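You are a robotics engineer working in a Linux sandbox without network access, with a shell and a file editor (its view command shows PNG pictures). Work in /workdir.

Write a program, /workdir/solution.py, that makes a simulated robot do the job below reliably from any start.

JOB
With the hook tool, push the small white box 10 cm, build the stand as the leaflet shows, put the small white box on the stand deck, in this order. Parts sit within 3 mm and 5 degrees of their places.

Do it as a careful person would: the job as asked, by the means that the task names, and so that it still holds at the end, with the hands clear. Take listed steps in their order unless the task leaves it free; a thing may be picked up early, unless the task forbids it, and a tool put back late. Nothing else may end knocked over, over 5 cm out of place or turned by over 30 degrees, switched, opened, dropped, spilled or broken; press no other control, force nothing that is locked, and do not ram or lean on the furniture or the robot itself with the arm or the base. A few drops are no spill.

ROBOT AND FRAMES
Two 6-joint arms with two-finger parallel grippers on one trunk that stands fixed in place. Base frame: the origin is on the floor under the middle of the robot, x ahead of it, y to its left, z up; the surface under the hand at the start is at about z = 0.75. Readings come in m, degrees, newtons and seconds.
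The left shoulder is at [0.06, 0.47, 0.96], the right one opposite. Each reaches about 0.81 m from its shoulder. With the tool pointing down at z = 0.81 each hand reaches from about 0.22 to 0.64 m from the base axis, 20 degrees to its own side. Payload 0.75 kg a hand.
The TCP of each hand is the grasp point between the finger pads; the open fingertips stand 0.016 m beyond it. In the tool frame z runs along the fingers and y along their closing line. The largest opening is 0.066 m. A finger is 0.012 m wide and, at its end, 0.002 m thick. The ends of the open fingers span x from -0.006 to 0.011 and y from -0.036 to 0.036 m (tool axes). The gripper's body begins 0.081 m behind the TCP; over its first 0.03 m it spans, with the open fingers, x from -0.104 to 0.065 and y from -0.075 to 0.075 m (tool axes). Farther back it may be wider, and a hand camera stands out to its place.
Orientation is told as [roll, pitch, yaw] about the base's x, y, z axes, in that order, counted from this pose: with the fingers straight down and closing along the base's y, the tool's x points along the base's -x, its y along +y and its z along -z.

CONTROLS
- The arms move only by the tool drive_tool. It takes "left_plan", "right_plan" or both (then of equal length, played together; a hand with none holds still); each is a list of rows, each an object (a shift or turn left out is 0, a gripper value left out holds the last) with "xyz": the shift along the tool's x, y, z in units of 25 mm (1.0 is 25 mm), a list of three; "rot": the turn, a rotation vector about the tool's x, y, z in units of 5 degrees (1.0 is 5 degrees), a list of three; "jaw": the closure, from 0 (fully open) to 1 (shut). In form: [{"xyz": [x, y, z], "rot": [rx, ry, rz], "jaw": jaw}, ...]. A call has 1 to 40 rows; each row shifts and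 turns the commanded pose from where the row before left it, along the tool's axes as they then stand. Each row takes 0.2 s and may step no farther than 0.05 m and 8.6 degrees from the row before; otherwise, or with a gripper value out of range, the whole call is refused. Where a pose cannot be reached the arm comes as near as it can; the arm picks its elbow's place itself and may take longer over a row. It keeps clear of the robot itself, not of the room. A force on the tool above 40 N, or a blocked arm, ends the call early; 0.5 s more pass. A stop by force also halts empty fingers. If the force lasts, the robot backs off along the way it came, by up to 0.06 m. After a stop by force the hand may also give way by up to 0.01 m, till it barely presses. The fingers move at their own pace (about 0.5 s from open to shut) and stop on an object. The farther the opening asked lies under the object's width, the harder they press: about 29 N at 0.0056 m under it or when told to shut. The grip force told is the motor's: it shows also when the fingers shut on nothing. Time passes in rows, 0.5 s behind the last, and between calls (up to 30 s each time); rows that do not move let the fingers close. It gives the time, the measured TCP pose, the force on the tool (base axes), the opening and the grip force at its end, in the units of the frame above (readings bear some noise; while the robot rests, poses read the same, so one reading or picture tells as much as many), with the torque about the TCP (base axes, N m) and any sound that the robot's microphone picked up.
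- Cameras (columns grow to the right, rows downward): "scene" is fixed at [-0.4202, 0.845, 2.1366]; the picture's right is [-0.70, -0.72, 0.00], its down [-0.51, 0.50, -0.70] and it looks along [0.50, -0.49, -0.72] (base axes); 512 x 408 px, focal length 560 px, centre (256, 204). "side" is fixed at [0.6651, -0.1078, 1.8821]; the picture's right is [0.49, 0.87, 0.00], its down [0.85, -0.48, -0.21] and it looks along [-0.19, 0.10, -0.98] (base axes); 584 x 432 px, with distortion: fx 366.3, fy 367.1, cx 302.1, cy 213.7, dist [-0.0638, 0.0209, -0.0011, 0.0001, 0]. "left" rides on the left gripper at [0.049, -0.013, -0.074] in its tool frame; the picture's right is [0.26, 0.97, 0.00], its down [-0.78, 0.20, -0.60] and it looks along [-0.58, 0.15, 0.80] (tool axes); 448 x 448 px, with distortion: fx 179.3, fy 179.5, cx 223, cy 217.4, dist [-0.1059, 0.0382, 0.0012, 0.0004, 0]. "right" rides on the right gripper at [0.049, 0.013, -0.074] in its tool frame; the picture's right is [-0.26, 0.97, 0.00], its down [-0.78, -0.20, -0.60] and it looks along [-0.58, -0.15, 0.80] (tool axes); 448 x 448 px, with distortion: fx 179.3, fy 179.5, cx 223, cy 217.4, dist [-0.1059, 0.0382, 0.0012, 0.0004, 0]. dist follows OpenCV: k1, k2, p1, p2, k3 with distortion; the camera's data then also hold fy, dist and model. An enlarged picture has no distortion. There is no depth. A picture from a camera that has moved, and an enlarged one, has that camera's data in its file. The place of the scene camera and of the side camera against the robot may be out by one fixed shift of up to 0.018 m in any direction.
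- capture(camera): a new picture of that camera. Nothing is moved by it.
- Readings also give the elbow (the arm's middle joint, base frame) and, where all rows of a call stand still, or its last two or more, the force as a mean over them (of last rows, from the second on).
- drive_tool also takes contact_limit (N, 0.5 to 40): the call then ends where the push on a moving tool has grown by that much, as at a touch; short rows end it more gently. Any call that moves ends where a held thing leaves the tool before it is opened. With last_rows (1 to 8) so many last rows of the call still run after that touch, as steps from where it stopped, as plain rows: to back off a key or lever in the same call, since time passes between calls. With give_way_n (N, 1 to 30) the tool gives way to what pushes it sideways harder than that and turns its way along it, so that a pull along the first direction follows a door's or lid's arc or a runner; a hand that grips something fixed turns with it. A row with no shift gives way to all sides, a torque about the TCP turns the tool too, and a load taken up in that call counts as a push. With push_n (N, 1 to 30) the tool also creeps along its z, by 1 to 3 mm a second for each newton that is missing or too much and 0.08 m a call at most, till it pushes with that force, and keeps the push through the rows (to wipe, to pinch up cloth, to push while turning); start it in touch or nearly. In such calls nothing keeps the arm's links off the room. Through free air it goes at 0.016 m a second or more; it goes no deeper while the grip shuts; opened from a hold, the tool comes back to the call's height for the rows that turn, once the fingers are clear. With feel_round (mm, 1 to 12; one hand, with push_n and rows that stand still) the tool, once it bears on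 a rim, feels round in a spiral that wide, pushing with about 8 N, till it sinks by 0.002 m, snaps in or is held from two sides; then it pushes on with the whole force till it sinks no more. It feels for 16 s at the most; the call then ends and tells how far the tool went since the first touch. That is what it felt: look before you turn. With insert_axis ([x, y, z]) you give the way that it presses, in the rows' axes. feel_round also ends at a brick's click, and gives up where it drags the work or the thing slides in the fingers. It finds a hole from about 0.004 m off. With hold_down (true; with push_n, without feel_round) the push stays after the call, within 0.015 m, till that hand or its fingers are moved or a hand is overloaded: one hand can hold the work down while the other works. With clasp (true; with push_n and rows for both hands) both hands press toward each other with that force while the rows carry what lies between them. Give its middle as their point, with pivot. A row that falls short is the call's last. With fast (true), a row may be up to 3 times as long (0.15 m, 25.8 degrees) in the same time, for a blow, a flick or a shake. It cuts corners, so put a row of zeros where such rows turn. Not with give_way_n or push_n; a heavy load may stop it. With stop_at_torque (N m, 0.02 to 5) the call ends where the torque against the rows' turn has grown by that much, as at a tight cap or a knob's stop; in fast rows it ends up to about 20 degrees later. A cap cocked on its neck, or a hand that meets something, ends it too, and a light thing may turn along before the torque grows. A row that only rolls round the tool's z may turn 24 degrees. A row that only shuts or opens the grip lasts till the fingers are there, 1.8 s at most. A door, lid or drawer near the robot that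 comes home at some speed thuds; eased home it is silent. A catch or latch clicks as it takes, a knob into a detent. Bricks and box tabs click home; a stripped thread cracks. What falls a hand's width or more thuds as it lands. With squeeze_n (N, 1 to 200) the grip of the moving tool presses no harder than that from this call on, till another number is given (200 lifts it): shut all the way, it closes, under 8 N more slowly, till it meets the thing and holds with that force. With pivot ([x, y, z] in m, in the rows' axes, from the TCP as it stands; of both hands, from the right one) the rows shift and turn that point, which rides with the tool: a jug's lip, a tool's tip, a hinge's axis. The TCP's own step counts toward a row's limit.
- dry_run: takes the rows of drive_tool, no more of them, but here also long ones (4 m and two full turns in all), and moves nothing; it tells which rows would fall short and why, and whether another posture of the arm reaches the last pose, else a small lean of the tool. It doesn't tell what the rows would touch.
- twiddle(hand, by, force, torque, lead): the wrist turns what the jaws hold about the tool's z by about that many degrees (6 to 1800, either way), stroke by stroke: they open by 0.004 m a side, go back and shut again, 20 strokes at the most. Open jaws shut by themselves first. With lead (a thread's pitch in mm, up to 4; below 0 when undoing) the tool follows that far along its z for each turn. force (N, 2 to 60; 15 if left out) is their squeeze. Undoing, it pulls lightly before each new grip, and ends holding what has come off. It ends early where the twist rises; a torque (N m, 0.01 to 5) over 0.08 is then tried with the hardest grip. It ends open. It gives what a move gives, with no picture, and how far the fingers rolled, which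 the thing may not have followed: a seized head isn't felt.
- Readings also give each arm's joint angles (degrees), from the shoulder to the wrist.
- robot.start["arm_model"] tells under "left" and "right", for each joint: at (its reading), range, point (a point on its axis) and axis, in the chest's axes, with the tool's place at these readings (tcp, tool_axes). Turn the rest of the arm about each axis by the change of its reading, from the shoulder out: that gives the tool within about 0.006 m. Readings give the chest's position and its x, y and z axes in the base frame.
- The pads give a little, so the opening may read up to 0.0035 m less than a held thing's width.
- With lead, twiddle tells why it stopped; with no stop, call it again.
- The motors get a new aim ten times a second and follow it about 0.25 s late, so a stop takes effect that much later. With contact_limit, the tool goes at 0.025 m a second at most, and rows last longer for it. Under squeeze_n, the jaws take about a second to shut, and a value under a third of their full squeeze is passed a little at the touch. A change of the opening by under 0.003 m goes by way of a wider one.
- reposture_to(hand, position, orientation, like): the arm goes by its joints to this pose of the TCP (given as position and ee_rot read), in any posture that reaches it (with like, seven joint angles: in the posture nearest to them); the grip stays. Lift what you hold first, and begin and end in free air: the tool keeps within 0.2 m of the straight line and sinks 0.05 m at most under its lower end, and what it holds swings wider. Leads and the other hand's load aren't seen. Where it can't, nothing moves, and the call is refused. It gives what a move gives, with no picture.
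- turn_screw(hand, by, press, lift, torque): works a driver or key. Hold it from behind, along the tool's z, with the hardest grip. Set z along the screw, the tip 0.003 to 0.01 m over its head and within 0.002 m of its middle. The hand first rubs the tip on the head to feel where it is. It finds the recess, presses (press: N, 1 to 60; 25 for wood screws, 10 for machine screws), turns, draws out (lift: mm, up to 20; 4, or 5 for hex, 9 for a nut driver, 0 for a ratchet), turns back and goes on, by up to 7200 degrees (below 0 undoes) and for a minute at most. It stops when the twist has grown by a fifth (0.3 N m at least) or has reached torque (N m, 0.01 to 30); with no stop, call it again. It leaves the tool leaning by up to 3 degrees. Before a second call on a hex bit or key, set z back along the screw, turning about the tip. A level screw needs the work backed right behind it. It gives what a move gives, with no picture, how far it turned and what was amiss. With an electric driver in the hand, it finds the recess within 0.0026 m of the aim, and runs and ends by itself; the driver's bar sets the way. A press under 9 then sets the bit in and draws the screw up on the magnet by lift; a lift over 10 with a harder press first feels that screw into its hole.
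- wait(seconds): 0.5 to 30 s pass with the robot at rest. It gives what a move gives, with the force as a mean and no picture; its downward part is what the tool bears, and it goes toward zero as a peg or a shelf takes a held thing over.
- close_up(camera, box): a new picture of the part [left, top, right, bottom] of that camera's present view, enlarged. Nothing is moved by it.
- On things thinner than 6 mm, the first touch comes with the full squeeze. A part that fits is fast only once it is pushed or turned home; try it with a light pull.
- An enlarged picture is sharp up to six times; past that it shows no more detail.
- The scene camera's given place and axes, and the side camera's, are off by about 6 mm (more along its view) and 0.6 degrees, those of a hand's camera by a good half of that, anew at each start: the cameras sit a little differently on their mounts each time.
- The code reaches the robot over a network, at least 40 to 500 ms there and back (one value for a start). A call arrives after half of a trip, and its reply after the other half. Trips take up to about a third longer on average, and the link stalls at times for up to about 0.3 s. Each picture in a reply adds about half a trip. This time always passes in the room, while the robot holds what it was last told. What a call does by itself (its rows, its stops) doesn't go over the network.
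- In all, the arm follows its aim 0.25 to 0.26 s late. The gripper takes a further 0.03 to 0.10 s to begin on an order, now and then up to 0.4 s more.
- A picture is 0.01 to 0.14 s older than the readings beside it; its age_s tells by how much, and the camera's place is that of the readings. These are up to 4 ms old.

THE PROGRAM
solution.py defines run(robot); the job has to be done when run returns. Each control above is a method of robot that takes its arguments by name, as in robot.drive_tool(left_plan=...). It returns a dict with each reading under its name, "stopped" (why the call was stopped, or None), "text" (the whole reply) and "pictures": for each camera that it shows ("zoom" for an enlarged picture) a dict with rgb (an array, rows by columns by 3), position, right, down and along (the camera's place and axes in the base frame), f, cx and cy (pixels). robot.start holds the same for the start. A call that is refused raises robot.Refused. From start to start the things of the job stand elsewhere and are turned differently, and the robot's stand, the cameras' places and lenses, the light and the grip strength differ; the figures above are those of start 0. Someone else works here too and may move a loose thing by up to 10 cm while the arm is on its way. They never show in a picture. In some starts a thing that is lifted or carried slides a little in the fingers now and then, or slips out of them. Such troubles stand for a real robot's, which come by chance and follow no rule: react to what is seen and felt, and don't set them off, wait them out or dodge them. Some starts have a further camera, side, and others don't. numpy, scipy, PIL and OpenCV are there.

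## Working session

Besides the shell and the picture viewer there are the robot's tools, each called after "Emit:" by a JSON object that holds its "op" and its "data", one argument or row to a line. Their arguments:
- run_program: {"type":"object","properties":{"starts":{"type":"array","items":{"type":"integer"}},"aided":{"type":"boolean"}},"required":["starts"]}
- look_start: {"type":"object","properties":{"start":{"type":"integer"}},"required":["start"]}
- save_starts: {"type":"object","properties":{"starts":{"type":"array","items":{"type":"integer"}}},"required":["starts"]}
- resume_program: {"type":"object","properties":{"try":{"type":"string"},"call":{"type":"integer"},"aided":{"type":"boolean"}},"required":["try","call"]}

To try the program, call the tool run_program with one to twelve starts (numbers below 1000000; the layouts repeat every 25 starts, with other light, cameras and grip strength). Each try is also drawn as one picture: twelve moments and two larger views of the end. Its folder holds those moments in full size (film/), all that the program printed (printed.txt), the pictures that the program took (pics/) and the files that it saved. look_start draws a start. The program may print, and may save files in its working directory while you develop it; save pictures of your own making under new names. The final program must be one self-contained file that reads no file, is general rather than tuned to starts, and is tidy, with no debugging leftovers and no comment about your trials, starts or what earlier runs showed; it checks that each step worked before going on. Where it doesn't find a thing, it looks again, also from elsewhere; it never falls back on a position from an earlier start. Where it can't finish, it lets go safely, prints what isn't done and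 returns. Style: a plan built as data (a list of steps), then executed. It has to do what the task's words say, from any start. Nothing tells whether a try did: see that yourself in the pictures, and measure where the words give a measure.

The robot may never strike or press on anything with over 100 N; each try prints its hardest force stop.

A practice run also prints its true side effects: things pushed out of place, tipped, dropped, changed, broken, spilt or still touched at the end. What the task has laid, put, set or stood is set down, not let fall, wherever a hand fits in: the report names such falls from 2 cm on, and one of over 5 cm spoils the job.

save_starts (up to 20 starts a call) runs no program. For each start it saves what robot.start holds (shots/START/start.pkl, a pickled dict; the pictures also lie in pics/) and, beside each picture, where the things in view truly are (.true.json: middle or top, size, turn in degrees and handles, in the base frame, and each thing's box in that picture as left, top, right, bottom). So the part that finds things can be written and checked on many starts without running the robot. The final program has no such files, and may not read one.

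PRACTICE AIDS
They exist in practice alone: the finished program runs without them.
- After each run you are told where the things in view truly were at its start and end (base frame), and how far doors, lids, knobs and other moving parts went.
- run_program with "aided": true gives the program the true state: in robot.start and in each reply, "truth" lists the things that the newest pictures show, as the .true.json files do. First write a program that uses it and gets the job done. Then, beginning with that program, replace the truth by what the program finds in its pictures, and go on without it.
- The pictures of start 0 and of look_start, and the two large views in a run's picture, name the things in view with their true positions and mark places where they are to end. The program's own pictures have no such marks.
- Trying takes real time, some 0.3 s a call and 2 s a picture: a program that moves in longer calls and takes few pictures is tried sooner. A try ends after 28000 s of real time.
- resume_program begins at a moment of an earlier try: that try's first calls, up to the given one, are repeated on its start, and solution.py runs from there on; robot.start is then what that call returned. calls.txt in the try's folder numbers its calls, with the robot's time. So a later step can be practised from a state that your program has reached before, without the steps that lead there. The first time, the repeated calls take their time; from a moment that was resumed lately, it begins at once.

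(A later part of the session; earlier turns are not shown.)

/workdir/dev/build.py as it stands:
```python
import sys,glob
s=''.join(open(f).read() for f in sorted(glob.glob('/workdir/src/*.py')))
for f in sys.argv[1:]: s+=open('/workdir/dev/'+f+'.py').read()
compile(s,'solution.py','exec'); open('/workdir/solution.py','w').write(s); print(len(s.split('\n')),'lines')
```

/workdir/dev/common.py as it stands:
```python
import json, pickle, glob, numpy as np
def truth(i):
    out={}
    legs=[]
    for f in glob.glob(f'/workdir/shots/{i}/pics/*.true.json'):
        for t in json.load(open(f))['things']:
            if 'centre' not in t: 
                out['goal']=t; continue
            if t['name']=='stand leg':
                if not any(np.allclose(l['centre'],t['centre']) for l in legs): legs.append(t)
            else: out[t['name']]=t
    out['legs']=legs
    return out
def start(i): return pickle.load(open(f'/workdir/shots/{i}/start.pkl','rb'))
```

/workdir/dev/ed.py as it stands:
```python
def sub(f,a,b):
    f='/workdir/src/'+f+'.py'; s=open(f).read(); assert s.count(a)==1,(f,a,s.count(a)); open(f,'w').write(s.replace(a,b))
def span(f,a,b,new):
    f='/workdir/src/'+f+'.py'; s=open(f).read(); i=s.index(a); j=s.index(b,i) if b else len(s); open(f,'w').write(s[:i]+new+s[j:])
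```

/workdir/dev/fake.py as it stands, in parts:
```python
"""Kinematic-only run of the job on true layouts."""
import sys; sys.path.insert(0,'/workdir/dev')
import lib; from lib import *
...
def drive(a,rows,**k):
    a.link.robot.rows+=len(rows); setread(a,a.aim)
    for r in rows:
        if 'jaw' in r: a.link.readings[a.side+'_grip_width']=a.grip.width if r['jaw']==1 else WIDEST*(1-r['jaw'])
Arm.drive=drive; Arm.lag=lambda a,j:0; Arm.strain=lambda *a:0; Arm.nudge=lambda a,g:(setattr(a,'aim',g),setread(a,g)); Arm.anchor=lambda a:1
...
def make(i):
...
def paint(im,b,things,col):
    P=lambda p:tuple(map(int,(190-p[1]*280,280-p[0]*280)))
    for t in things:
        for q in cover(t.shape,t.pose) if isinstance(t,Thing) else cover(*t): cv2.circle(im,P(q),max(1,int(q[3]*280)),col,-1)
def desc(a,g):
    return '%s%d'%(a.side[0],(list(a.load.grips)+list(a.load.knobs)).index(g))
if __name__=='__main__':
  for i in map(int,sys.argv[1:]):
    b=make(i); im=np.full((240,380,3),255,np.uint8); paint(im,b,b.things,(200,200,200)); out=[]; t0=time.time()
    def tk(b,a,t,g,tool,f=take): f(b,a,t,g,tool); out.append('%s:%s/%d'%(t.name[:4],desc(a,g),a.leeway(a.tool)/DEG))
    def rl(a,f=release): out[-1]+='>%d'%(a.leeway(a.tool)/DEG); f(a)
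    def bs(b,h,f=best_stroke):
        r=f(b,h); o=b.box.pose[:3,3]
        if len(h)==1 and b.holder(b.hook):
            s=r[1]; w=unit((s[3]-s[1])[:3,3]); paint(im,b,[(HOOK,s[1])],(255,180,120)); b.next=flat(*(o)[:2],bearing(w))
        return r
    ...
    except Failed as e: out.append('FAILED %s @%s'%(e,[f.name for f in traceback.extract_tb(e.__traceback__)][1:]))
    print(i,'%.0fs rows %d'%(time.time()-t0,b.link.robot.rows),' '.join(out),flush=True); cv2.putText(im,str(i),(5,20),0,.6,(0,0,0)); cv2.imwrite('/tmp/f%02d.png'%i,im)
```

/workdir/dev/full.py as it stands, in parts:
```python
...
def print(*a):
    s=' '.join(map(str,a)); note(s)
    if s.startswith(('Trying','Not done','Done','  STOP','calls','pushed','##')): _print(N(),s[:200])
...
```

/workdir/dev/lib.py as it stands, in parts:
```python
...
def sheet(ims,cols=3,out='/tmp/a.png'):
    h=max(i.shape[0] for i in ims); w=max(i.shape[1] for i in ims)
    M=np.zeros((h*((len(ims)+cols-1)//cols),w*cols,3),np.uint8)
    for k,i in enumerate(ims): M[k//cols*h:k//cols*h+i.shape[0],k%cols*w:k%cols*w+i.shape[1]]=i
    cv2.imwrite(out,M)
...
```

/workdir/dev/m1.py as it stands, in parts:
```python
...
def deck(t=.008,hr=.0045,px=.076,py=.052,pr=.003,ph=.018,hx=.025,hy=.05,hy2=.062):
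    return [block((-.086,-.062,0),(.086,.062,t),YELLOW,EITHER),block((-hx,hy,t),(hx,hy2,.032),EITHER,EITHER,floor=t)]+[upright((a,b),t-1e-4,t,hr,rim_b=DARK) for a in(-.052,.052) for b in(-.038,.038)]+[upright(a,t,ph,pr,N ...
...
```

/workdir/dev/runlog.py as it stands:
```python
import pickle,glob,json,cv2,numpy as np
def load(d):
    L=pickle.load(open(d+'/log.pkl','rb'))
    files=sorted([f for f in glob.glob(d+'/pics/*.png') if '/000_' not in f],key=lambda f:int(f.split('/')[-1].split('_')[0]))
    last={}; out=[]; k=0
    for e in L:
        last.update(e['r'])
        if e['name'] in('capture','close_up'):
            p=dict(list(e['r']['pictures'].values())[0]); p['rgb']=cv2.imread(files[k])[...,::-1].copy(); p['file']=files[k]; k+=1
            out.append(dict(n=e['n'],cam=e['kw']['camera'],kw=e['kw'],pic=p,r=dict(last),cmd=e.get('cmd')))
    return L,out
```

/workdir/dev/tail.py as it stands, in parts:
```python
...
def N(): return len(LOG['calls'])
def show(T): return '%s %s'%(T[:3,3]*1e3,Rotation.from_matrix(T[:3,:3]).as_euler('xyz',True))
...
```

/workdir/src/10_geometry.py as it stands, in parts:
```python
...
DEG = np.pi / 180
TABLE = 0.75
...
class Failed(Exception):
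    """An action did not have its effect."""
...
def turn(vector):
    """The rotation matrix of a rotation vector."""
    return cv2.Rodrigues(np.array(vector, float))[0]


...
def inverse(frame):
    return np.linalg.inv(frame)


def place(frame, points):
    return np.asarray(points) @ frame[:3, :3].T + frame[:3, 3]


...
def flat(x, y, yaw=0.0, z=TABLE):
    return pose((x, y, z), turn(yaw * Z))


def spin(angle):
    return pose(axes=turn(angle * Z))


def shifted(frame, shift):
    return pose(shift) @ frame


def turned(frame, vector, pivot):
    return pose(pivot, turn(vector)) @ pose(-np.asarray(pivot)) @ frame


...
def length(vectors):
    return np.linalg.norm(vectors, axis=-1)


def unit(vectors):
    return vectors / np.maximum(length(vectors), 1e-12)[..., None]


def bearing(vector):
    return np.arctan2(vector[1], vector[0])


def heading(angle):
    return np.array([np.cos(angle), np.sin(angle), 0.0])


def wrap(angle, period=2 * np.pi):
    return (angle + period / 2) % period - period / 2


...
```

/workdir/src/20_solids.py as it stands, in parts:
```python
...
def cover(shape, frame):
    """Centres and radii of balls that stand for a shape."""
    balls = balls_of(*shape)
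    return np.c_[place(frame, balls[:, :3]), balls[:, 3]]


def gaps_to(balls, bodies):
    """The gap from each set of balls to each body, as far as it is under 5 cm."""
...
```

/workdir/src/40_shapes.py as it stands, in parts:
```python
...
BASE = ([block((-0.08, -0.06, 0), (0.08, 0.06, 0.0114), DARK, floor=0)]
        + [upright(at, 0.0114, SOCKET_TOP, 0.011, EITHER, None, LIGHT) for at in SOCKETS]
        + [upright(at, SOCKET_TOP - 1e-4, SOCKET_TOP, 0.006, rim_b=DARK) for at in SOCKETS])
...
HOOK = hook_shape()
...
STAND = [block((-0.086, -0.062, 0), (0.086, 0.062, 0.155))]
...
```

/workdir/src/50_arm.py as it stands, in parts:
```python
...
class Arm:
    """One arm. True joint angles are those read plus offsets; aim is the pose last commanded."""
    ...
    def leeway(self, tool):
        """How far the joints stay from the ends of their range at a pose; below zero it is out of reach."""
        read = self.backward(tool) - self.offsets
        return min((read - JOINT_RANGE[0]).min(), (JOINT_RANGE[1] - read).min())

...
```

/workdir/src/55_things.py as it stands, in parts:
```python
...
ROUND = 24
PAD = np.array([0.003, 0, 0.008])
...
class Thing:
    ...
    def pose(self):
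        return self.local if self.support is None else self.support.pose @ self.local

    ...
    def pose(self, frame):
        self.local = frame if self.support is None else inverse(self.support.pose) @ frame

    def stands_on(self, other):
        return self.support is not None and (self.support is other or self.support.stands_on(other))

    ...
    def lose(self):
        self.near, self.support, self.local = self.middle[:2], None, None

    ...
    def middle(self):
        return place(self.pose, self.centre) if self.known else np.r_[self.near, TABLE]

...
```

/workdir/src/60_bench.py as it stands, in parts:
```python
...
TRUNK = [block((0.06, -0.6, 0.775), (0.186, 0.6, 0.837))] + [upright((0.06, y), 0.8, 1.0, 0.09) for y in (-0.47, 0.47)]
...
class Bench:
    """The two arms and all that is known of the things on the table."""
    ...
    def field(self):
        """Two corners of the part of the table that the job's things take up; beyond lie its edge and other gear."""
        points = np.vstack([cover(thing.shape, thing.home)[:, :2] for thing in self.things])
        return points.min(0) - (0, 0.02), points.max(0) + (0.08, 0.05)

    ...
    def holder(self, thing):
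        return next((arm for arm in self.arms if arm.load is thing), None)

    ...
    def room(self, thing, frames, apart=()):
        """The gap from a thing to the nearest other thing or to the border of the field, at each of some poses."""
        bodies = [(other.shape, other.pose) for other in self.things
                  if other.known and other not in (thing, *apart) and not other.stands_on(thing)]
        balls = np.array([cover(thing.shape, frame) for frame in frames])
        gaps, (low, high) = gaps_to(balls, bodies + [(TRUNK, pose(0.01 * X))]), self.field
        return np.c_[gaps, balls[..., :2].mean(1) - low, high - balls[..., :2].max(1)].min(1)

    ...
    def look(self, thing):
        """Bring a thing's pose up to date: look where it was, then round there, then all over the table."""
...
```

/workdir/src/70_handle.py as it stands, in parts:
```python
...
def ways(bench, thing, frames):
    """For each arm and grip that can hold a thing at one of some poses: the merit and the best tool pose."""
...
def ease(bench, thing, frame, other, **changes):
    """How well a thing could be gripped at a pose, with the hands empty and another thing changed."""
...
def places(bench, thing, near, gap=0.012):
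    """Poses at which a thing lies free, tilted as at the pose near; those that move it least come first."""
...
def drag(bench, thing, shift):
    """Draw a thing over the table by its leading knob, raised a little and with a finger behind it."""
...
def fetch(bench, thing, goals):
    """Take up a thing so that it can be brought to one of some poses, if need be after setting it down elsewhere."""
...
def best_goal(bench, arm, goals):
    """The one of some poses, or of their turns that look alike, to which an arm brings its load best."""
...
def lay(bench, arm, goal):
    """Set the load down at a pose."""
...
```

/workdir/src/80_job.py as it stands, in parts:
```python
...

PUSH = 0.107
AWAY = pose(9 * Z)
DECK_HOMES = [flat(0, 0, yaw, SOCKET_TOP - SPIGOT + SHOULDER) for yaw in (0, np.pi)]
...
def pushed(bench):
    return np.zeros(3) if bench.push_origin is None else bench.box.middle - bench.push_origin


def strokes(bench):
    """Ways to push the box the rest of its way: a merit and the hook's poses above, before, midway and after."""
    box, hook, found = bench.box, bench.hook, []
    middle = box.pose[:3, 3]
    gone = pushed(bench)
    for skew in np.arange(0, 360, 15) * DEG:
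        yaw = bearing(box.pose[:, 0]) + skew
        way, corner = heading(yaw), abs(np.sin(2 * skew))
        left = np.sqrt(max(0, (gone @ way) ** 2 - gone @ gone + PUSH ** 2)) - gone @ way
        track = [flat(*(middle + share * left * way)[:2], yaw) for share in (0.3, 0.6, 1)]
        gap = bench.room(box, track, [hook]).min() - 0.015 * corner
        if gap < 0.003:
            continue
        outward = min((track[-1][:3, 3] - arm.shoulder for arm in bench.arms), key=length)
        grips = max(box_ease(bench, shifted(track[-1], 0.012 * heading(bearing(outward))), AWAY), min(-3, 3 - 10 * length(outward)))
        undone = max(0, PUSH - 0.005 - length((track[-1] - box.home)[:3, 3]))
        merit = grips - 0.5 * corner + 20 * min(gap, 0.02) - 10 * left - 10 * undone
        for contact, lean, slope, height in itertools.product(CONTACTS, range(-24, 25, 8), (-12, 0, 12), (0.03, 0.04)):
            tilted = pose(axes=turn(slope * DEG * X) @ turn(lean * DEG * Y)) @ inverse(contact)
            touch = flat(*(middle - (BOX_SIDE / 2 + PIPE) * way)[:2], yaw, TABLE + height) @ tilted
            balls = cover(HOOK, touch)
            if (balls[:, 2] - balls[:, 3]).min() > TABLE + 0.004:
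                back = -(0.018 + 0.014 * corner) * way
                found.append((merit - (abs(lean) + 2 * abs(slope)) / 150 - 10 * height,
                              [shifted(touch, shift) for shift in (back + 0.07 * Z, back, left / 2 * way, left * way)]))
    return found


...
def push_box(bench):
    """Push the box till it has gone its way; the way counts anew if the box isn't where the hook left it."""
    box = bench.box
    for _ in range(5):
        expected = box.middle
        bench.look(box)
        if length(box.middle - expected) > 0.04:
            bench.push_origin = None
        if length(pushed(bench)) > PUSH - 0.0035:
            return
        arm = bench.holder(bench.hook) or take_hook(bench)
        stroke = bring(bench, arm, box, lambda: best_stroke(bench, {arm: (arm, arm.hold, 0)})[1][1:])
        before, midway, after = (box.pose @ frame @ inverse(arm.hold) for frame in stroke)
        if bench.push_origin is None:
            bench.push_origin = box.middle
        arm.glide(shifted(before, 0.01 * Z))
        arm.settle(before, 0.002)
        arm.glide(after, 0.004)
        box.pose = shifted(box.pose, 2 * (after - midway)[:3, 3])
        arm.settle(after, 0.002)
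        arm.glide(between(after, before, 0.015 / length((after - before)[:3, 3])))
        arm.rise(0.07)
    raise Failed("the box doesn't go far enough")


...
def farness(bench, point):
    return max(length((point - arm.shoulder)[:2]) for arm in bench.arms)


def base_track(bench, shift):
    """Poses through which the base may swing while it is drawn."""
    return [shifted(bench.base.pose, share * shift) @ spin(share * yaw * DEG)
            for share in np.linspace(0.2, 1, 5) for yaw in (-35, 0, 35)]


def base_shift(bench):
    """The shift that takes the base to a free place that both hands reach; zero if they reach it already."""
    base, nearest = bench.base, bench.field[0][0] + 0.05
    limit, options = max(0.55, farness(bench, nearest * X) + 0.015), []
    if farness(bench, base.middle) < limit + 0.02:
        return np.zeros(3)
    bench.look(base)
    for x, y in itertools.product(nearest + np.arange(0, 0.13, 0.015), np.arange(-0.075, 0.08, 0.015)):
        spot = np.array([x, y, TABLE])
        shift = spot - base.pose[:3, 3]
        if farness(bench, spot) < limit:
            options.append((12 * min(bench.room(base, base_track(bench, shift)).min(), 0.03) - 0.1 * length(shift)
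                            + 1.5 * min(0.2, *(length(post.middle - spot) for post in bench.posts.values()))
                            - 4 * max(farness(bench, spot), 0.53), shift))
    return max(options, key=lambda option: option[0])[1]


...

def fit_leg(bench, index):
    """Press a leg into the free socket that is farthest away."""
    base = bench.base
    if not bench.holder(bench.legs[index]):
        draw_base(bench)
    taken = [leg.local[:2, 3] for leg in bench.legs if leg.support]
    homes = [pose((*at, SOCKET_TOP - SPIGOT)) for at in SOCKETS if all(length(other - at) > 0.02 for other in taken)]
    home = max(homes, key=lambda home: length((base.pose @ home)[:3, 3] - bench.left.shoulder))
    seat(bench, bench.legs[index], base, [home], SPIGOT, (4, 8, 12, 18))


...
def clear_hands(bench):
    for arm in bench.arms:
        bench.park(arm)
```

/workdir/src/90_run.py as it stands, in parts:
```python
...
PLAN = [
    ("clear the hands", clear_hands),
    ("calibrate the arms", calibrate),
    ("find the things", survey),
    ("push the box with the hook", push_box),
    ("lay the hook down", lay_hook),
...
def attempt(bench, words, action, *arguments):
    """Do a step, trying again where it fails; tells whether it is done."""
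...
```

```bash
cd /workdir/dev && cat > /tmp/e.py <<'E'
from ed import *
sub('80_job','''    gone = pushed(bench)
''','''    gone, site = pushed(bench), bench.base.pose[:3, 3] + base_shift(bench)
''')
sub('80_job','''        merit = grips - 0.5 * corner + 20 * min(gap, 0.02) - 10 * left - 10 * undone
''','''        crowding = max(0, ELBOW_ROOM - length(track[-1][:3, 3] - site))
        merit = grips - 0.5 * corner + 20 * min(gap, 0.02) - 10 * (left + undone + crowding)
''')
sub('80_job','''PUSH = 0.107
''','''PUSH, ELBOW_ROOM = 0.107, 0.21
''')
sub('80_job','''        if length(pushed(bench)) > PUSH - 0.0035:
            return
''','''        if length(pushed(bench)) > PUSH - 0.0035:
            box.home = box.pose
            return
''')
span('80_job','def base_shift(','def fit_leg(','''def small_things(bench):
    return [bench.box, *bench.posts.values()]


def base_shift(bench):
    """The shift that takes the base to a free place that both hands reach; zero if they reach it already."""
    base, nearest = bench.base, bench.field[0][0] + 0.05
    limit, options = max(0.55, farness(bench, nearest * X) + 0.015), []
    if farness(bench, base.middle) < limit + 0.02:
        return np.zeros(3)
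    for x, y in itertools.product(nearest + np.arange(0, 0.13, 0.015), np.arange(-0.075, 0.08, 0.015)):
        spot = np.array([x, y, TABLE])
        shift = spot - base.pose[:3, 3]
        if farness(bench, spot) < limit:
            options.append((12 * min(bench.room(base, base_track(bench, shift)).min(), 0.03) - 0.1 * length(shift)
                            + 1.5 * min(ELBOW_ROOM, *(length(thing.middle - spot) for thing in small_things(bench)))
                            - 4 * max(farness(bench, spot), 0.53), shift))
    return max(options, key=lambda option: option[0])[1]


def track_gap(bench, thing, frame, shift):
    return gaps_to(cover(thing.shape, frame), [(BASE, each) for each in base_track(bench, shift)]).min()


def hinders(bench, thing, shift):
    """Whether a thing is in the way of the base's shift or, with none, would be hard to grip beside the stand."""
    if shift.any():
        return track_gap(bench, thing, thing.pose, shift) < 0.005 and bool(ways(bench, thing, [thing.pose]))
    return ease(bench, thing, thing.pose, bench.base, shape=STAND) < ease(bench, thing, thing.pose, bench.base) - 0.4


def move_away(bench, thing, shift):
    """Set a thing down at a free place that is clear of the base's way."""
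    spots = (frame for frame in places(bench, thing, thing.home, 0.025)
             if track_gap(bench, thing, frame, shift) > 0.015 + thing.radius and ways(bench, thing, [frame]))
    stand = {"shape": STAND, "local": shifted(bench.base.pose, shift)}
    spot = max(itertools.islice(spots, 8), key=lambda frame: ease(bench, thing, frame, bench.base, **stand))
    arm = fetch(bench, thing, [spot])
    lay(bench, arm, best_goal(bench, arm, [spot]))
    bench.look(thing)
    thing.home = thing.pose


def draw_base(bench):
    """Draw the base by its leading socket to where both hands reach it, moving small things out of its way."""
    for _ in range(5):
        if base_shift(bench).any():
            bench.look(bench.base)
        shift = base_shift(bench)
        for thing in small_things(bench):
            if bench.holder(thing) or hinders(bench, thing, shift):
                move_away(bench, thing, shift)
        if not shift.any():
            return
        drag(bench, bench.base, shift)
        bench.look(bench.base)
    raise Failed("the base doesn't come within reach")


''')
E
PYTHONPATH=. python /tmp/e.py; cd ..; cat > dev/fuzz.py <<'E'
"""Kinematic-only runs on mixed, jittered layouts with random upsets."""
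import sys,os; sys.path.insert(0,'/workdir/dev')
import lib; from lib import *
import fake; from fake import make,paint,desc
import traceback
def offset(b): 
    m=(b.trays[0].pose[:3,3]-(.372,.418,0)); return np.r_[np.round(m[0]/.05)*.05,np.round(m[1]/.05)*.05,0]
def gap(b,t,T,apart=()):
    return gaps_to(cover(t.shape,T),[(o.shape,o.pose) for o in b.things if o.known and o is not t and o not in apart and not o.stands_on(t) and not b.holder(o)]+[(TRUNK,pose())]).min()
def layout(seed):
    g=np.random.default_rng(seed); U=lambda a:g.uniform(-a,a)
    if seed<100: return make(seed%25),g
    while True:
        A=g.choice([0,1,3,11,16]) if g.random()<.25 else g.integers(25); b,r=make(int(A)),make(int(g.choice([i for i in range(25) if i not in(9,20,24)])))
        d=offset(b)-offset(r)
        for x,y in zip([b.trays[1],b.deck,*b.posts.values()],[r.trays[1],r.deck,*r.posts.values()]): x.pose=shifted(y.pose,d)
        b.base.pose=flat(*(offset(b)+(g.uniform(.39,.485),g.uniform(-.1,.18),0))[:2],U(np.pi))
        jit=lambda t,a,w:setattr(t,'pose',shifted(turned(t.pose,U(w*DEG)*Z,t.middle),(U(a),U(a),0)))
        jit(b.hook,.02,5); jit(b.box,.025,25)
        if b.deck.pose[2,2]>.9995: jit(b.deck,.01,180)
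        else: b.deck.pose=shifted(b.deck.pose@spin(U(np.pi)),.002*Z)
        for c in('green','blue'):
            p=b.posts[c]
            if p.pose[2,3]<.752: jit(p,.04,180)
            if g.random()<.04 and p.pose[2,2]>.9: p.pose=flat(*p.middle[:2],U(np.pi),p.pose[2,3]+.008)@pose(axes=turn(90*DEG*Y))@pose(-p.centre)
        ok=all(gap(b,t,t.pose)>.008 for t in(b.base,b.box,b.hook)) and all(gap(b,p,shifted(p.pose,.006*Z))>.002 for p in b.posts.values()) and gap(b,b.deck,b.deck.pose,b.trays)>.003
        if ok: break
    for t in b.things: t.home=t.pose
    return b,g
O={k:getattr(lib,k) for k in('take','release','best_stroke','drag','lift')}; O['look']=Bench.look; O['settle']=Arm.settle
def one(seed):
    b,g=layout(seed); U=lambda a:g.uniform(-a,a); im=np.full((240,380,3),255,np.uint8); paint(im,b,b.things,(200,200,200)); out=[]; t0=time.time(); TRUE={}
    ev=dict(move=g.random()<.3,slip=g.choice([b.box,b.box,b.legs[0],b.legs[2],b.legs[3],b.deck,*b.posts.values()]) if g.random()<float(os.environ.get('SLIP',.5)) else None)
    def tk(b,a,t,gr,tool):
        if t is b.base and ev['move'] and g.random()<.7:
            for _ in range(50):
                T=shifted(t.pose,g.uniform(.06,.1)*heading(U(np.pi)))
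                if gap(b,t,T)>.01: ev['move']=False; TRUE[t]=T; t.lose(); paint(im,b,[(t.shape,T)],(0,200,255)); raise Failed('MOVED')
        O['take'](b,a,t,gr,tool); out.append('%s:%s/%d'%(t.name[:4],desc(a,gr),a.leeway(a.tool)/DEG))
    def rl(a): out[-1]+='>%d'%(a.leeway(a.tool)/DEG); O['release'](a)
    def bs(b,h):
        r=O['best_stroke'](b,h)
        if len(h)==1 and b.holder(b.hook): s=r[1]; paint(im,b,[(HOOK,s[1])],(255,180,120)); b.next=flat(*b.box.pose[:2,3],bearing(unit((s[3]-s[1])[:3,3]))+U(3*DEG))
        return r
    def st(a,*k):
        O['settle'](a,*k)
        if getattr(b,'next',None) is not None: b.box.pose=b.next; b.next=None
    def dr(b,t,shift):
        knob=[]; f=lib.release
        lib.release=lambda a:(knob.append(place(a.tool,PAD)),f(a))
        try: O['drag'](b,t,shift)
        finally: lib.release=f
        a=wrap(bearing(shift)-bearing(knob[0]-t.middle)); t.pose=turned(t.pose,a*min(1,length(shift)/.1)*g.uniform(.3,1)*Z,knob[0])
    def lf(b,a):
        t=a.load; was=t.pose; O['lift'](b,a)
        if t is ev['slip']:
            ev['slip']=None; far=g.random()<.3
            for k in range(500):
                at=place(was,t.centre)+(U(.03+k*2e-4),U(.03+k*2e-4),0)+far*g.random()*(b.base.middle-t.middle)
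                on=any(abs(place(inverse(y.pose),at)[:2]/(.105,.12)).max()<1 for y in b.trays)*.004
                T=flat(*at[:2],U(np.pi),TABLE+on+.009)@pose(axes=turn(90*DEG*Y))@pose(-t.centre) if t.fold==ROUND else flat(*at[:2],bearing(was[:,0])+U(.6),TABLE+(on and .012 if t is b.deck else on))
                if gap(b,t,shifted(T,.002*Z),b.trays*(t is b.deck))>0: break
            TRUE[t]=T; paint(im,b,[(t.shape,T)],(0,200,255)); b.link.readings[a.side+'_grip_width']=0; raise Failed('SLIP '+t.name+' far'*far)
    def lk(b,t):
        if t in TRUE: t.support=None; t.pose=TRUE.pop(t)
        O['look'](b,t)
    lib.take,lib.release,lib.best_stroke,Arm.settle,lib.drag,lib.lift,Bench.look=tk,rl,bs,st,dr,lf,lk
    def pr(s,*a):
        s='['+s.split(': ')[-1]+']'
        if out[-1:]!=[s]: out.append(s)
    lib.print=pr; res='ok'
    try:
        for step in PLAN[:1]+PLAN[3:]:
            if not attempt(b,*step): res='FAILED '+step[0]; break
            if step[1] is push_box: paint(im,b,[b.box],(0,0,255))
            if step[1] is lay_hook: paint(im,b,[b.hook],(0,160,0))
            if step[1] is draw_base: paint(im,b,[b.base],(0,0,0)); paint(im,b,b.posts.values(),(255,0,255)); paint(im,b,[b.box],(0,0,140))
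    except Exception: res='CRASH '+traceback.format_exc()[-400:]
    if res!='ok': pickle.dump([(t.local,b.things.index(t.support) if t.support else None,t.home) for t in b.things],open('/tmp/fz/%d.pkl'%seed,'wb'))
    print(seed,res,'%.0fs rows %d'%(time.time()-t0,b.link.robot.rows),' '.join(out),flush=True); cv2.putText(im,'%d %s'%(seed,res[:30]),(5,20),0,.5,(0,0,0)); cv2.imwrite('/tmp/fz/%d.png'%seed,im)
    return b
def state(seed):
    b=make(0)
    for t,(l,s,h) in zip(b.things,pickle.load(open('/tmp/fz/%d.pkl'%seed,'rb'))): t.local,t.support,t.home=l,None if s is None else b.things[s],h
    clear_hands(b); return b
if __name__=='__main__':
    os.makedirs('/tmp/fz',exist_ok=True)
    for s in map(int,sys.argv[1:]): one(s)
E
cat > dev/fuzzall.sh <<'E'
# fuzzall.sh out seeds...
cd /workdir; export OMP_NUM_THREADS=1 OPENBLAS_NUM_THREADS=1; o=$1; shift
echo "$@" | xargs -n 4 -P 2 python dev/fuzz.py > $o 2>&1; grep -c " ok " $o; grep -v " ok " $o | cut -c1-400
E
cat > dev/fzv.py <<'E'
import sys; sys.path.insert(0,'/workdir/dev')
from lib import *
sheet([cv2.imread('/tmp/fz/%s.png'%i) for i in sys.argv[1:]],4)
E
bash dev/fuzzall.sh /tmp/z0 0 1 3 11 16 100 101 102; cat /tmp/z0
```

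```text
8
/workdir/src/50_arm.py:177: UserWarning: Gimbal lock detected. Setting third angle to zero since it is not possible to uniquely determine all angles.
  return self.drive(self.rows(path) + [{}] * rests)
/workdir/src/70_handle.py:296: UserWarning: Gimbal lock detected. Setting third angle to zero since it is not possible to uniquely determine all angles.
  arm.nudge(tool(depth + 0.006))
/workdir/src/50_arm.py:206: UserWarning: Gimbal lock detected. Setting third angle to zero since it is not possible to uniquely determine all angles.
  self.nudge(goal)
/workdir/src/50_arm.py:216: UserWarning: Gimbal lock detected. Setting third angle to zero since it is not possible to uniquely determine all angles.
  self.drive([{"jaw": float(np.clip(1 - opening / WIDEST, 0, 1))}, {}])
/workdir/src/50_arm.py:177: UserWarning: Gimbal lock detected. Setting third angle to zero since it is not possible to uniquely determine all angles.
  return self.drive(self.rows(path) + [{}] * rests)
/workdir/src/70_handle.py:296: UserWarning: Gimbal lock detected. Setting third angle to zero since it is not possible to uniquely determine all angles.
  arm.nudge(tool(depth + 0.006))
/workdir/src/50_arm.py:206: UserWarning: Gimbal lock detected. Setting third angle to zero since it is not possible to uniquely determine all angles.
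  self.nudge(goal)
/workdir/src/50_arm.py:216: UserWarning: Gimbal lock detected. Setting third angle to zero since it is not possible to uniquely determine all angles.
  self.drive([{"jaw": float(np.clip(1 - opening / WIDEST, 0, 1))}, {}])
16 ok 34s rows 1959 hook:l13/22>22 base:l48/27>25 leg:l0/24>24 leg:l1/25>29 leg:l1/26>31 leg:l1/25>26 deck:r22/26>33 red :r0/25 [SLIP red post far.]>27 red :r7/23>25 gree:r0/27>27 blue:r0/6>29 box:l0/22>37
0 ok 36s rows 1984 hook:l36/15>14 base:r63/15>24 leg:l0/26 [SLIP leg.]>28 leg:l4/2>21 leg:l0/30>25 leg:l1/24>32 leg:l1/25>31 deck:r10/23>21 red :r0/30>21 gree:r0/27>18 blue:r0/26>27 box:l0/28>33
1 ok 48s rows 2086 hook:l36/17>16 base:r141/24>24 gree:r0/30>30 leg:l0/25>22 leg:l0/29>25 leg:l1/25>28 leg:l1/26>29 deck:r7/30>36 red :r0/27>22 gree:r1/23>34 blue:r0/32>33 box:l0/24>33
100 ok 67s rows 2116 hook:l51/3>3 gree:r1/27 [SLIP green post.]>31 gree:l4/12>8 base:r144/13>16 leg:l0/26>21 leg:l1/30>23 leg:l0/26>23 leg:l1/25>30 deck:r7/29>30 red :r0/32>26 gree:r1/25>38 blue:r0/23>25 box:l0/28>29
3 ok 32s rows 1910 hook:l51/5>5 [MOVED.] base:r57/7>27 leg:l0/26>17 leg:l0/27>21 leg:l0/26>25 leg:l1/25>27 deck:r22/30>19 red :r0/25>24 gree:r1/24>37 blue:r1/25>37 box:l0/11 [SLIP box.]>13 box:l0/10>24
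11 ok 33s rows 1899 hook:l22/13>12 [MOVED.] base:l42/20>28 leg:l0/28>22 leg:l0/25>24 leg:l1/25>32 leg:l1/24>28 deck:r7/25 [SLIP deck.]>28 deck:r7/25>32 red :r0/26>26 gree:r0/27>24 blue:r0/26>24 box:l1/21>25
101 ok 65s rows 2402 hook:l46/11>2 gree:r1/28>25 blue:r1/26>24 [MOVED.] base:l0/17>25 leg:l0/27 [SLIP leg.]>28 leg:l7/32>18 leg:l5/21>22 leg:l0/26>25 leg:l1/24>30 leg:l1/26>27 deck:r7/30>26 red :r0/26>21 gree:r1/25>28 blue:r0/25>15 box:l1/12>27 hook:l3/3>10
102 ok 40s rows 2014 hook:l35/16>14 [MOVED.] base:l120/25>27 leg:l0/27>23 leg:l0/28>23 leg:l1/24>31 leg:l1/24>31 deck:r11/0>26 red :r0/28>25 gree:r0/28>18 blue:r0/26>28 box:l2/10>28 hook:l18/11>15
```

```bash
cd /workdir && sed -i 's/^import sys,os; sys.path.insert(0,.\/workdir\/dev.)/import sys,os,warnings; warnings.simplefilter("ignore"); sys.path.insert(0,"\/workdir\/dev")/' dev/fuzz.py && head -3 dev/fuzz.py && cat > dev/x8.py <<'E'

# ---- development: set a leg and a post down lying, so that the job has to take them up from there
def lay_flat(b,t):
    g=np.random.default_rng(int(abs(b.left.offsets[0])*1e7)+N())
    if not b.holder(t) and t.pose[2,2]<.5: return
    for k in range(400):
        at=t.home[:3,3]+np.r_[g.uniform(-.07,.07,2),0]*(1+k/200)
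        on=any(abs(place(inverse(y.pose),at)[:2]/(.105,.12)).max()<1 for y in b.trays)*.004
        T=flat(*at[:2],g.uniform(-3.14,3.14),TABLE+on+.0105)@pose(axes=turn(90*DEG*Y))@pose(-t.centre)
        if b.room(t,[shifted(T,.004*Z)])[0]>.0045 and (b.holder(t) or ways(b,t,[T]).keys()&ways(b,t,[t.pose]).keys()): break
    a=fetch(b,t,[T]); lay(b,a,best_goal(b,a,[T])); print('## laid',t.name,show(T),on); t.lose(); b.look(t)
def flat_leg(b): lay_flat(b,b.legs[2])
def flat_post(b): lay_flat(b,list(b.posts.values())[int(abs(b.left.offsets[0])*1e7)%3])
PLAN.insert(8,('lay a leg flat',flat_leg)); PLAN.insert(12,('lay a post flat',flat_post))
E
python dev/build.py tail full x8; (nohup bash dev/fuzzall.sh /tmp/z1 $(seq 103 202) > /tmp/z1.out 2>&1 &)
```

```text
"""Kinematic-only runs on mixed, jittered layouts with random upsets."""
import sys,os,warnings; warnings.simplefilter("ignore"); sys.path.insert(0,"/workdir/dev")
import lib; from lib import *
2002 lines
```

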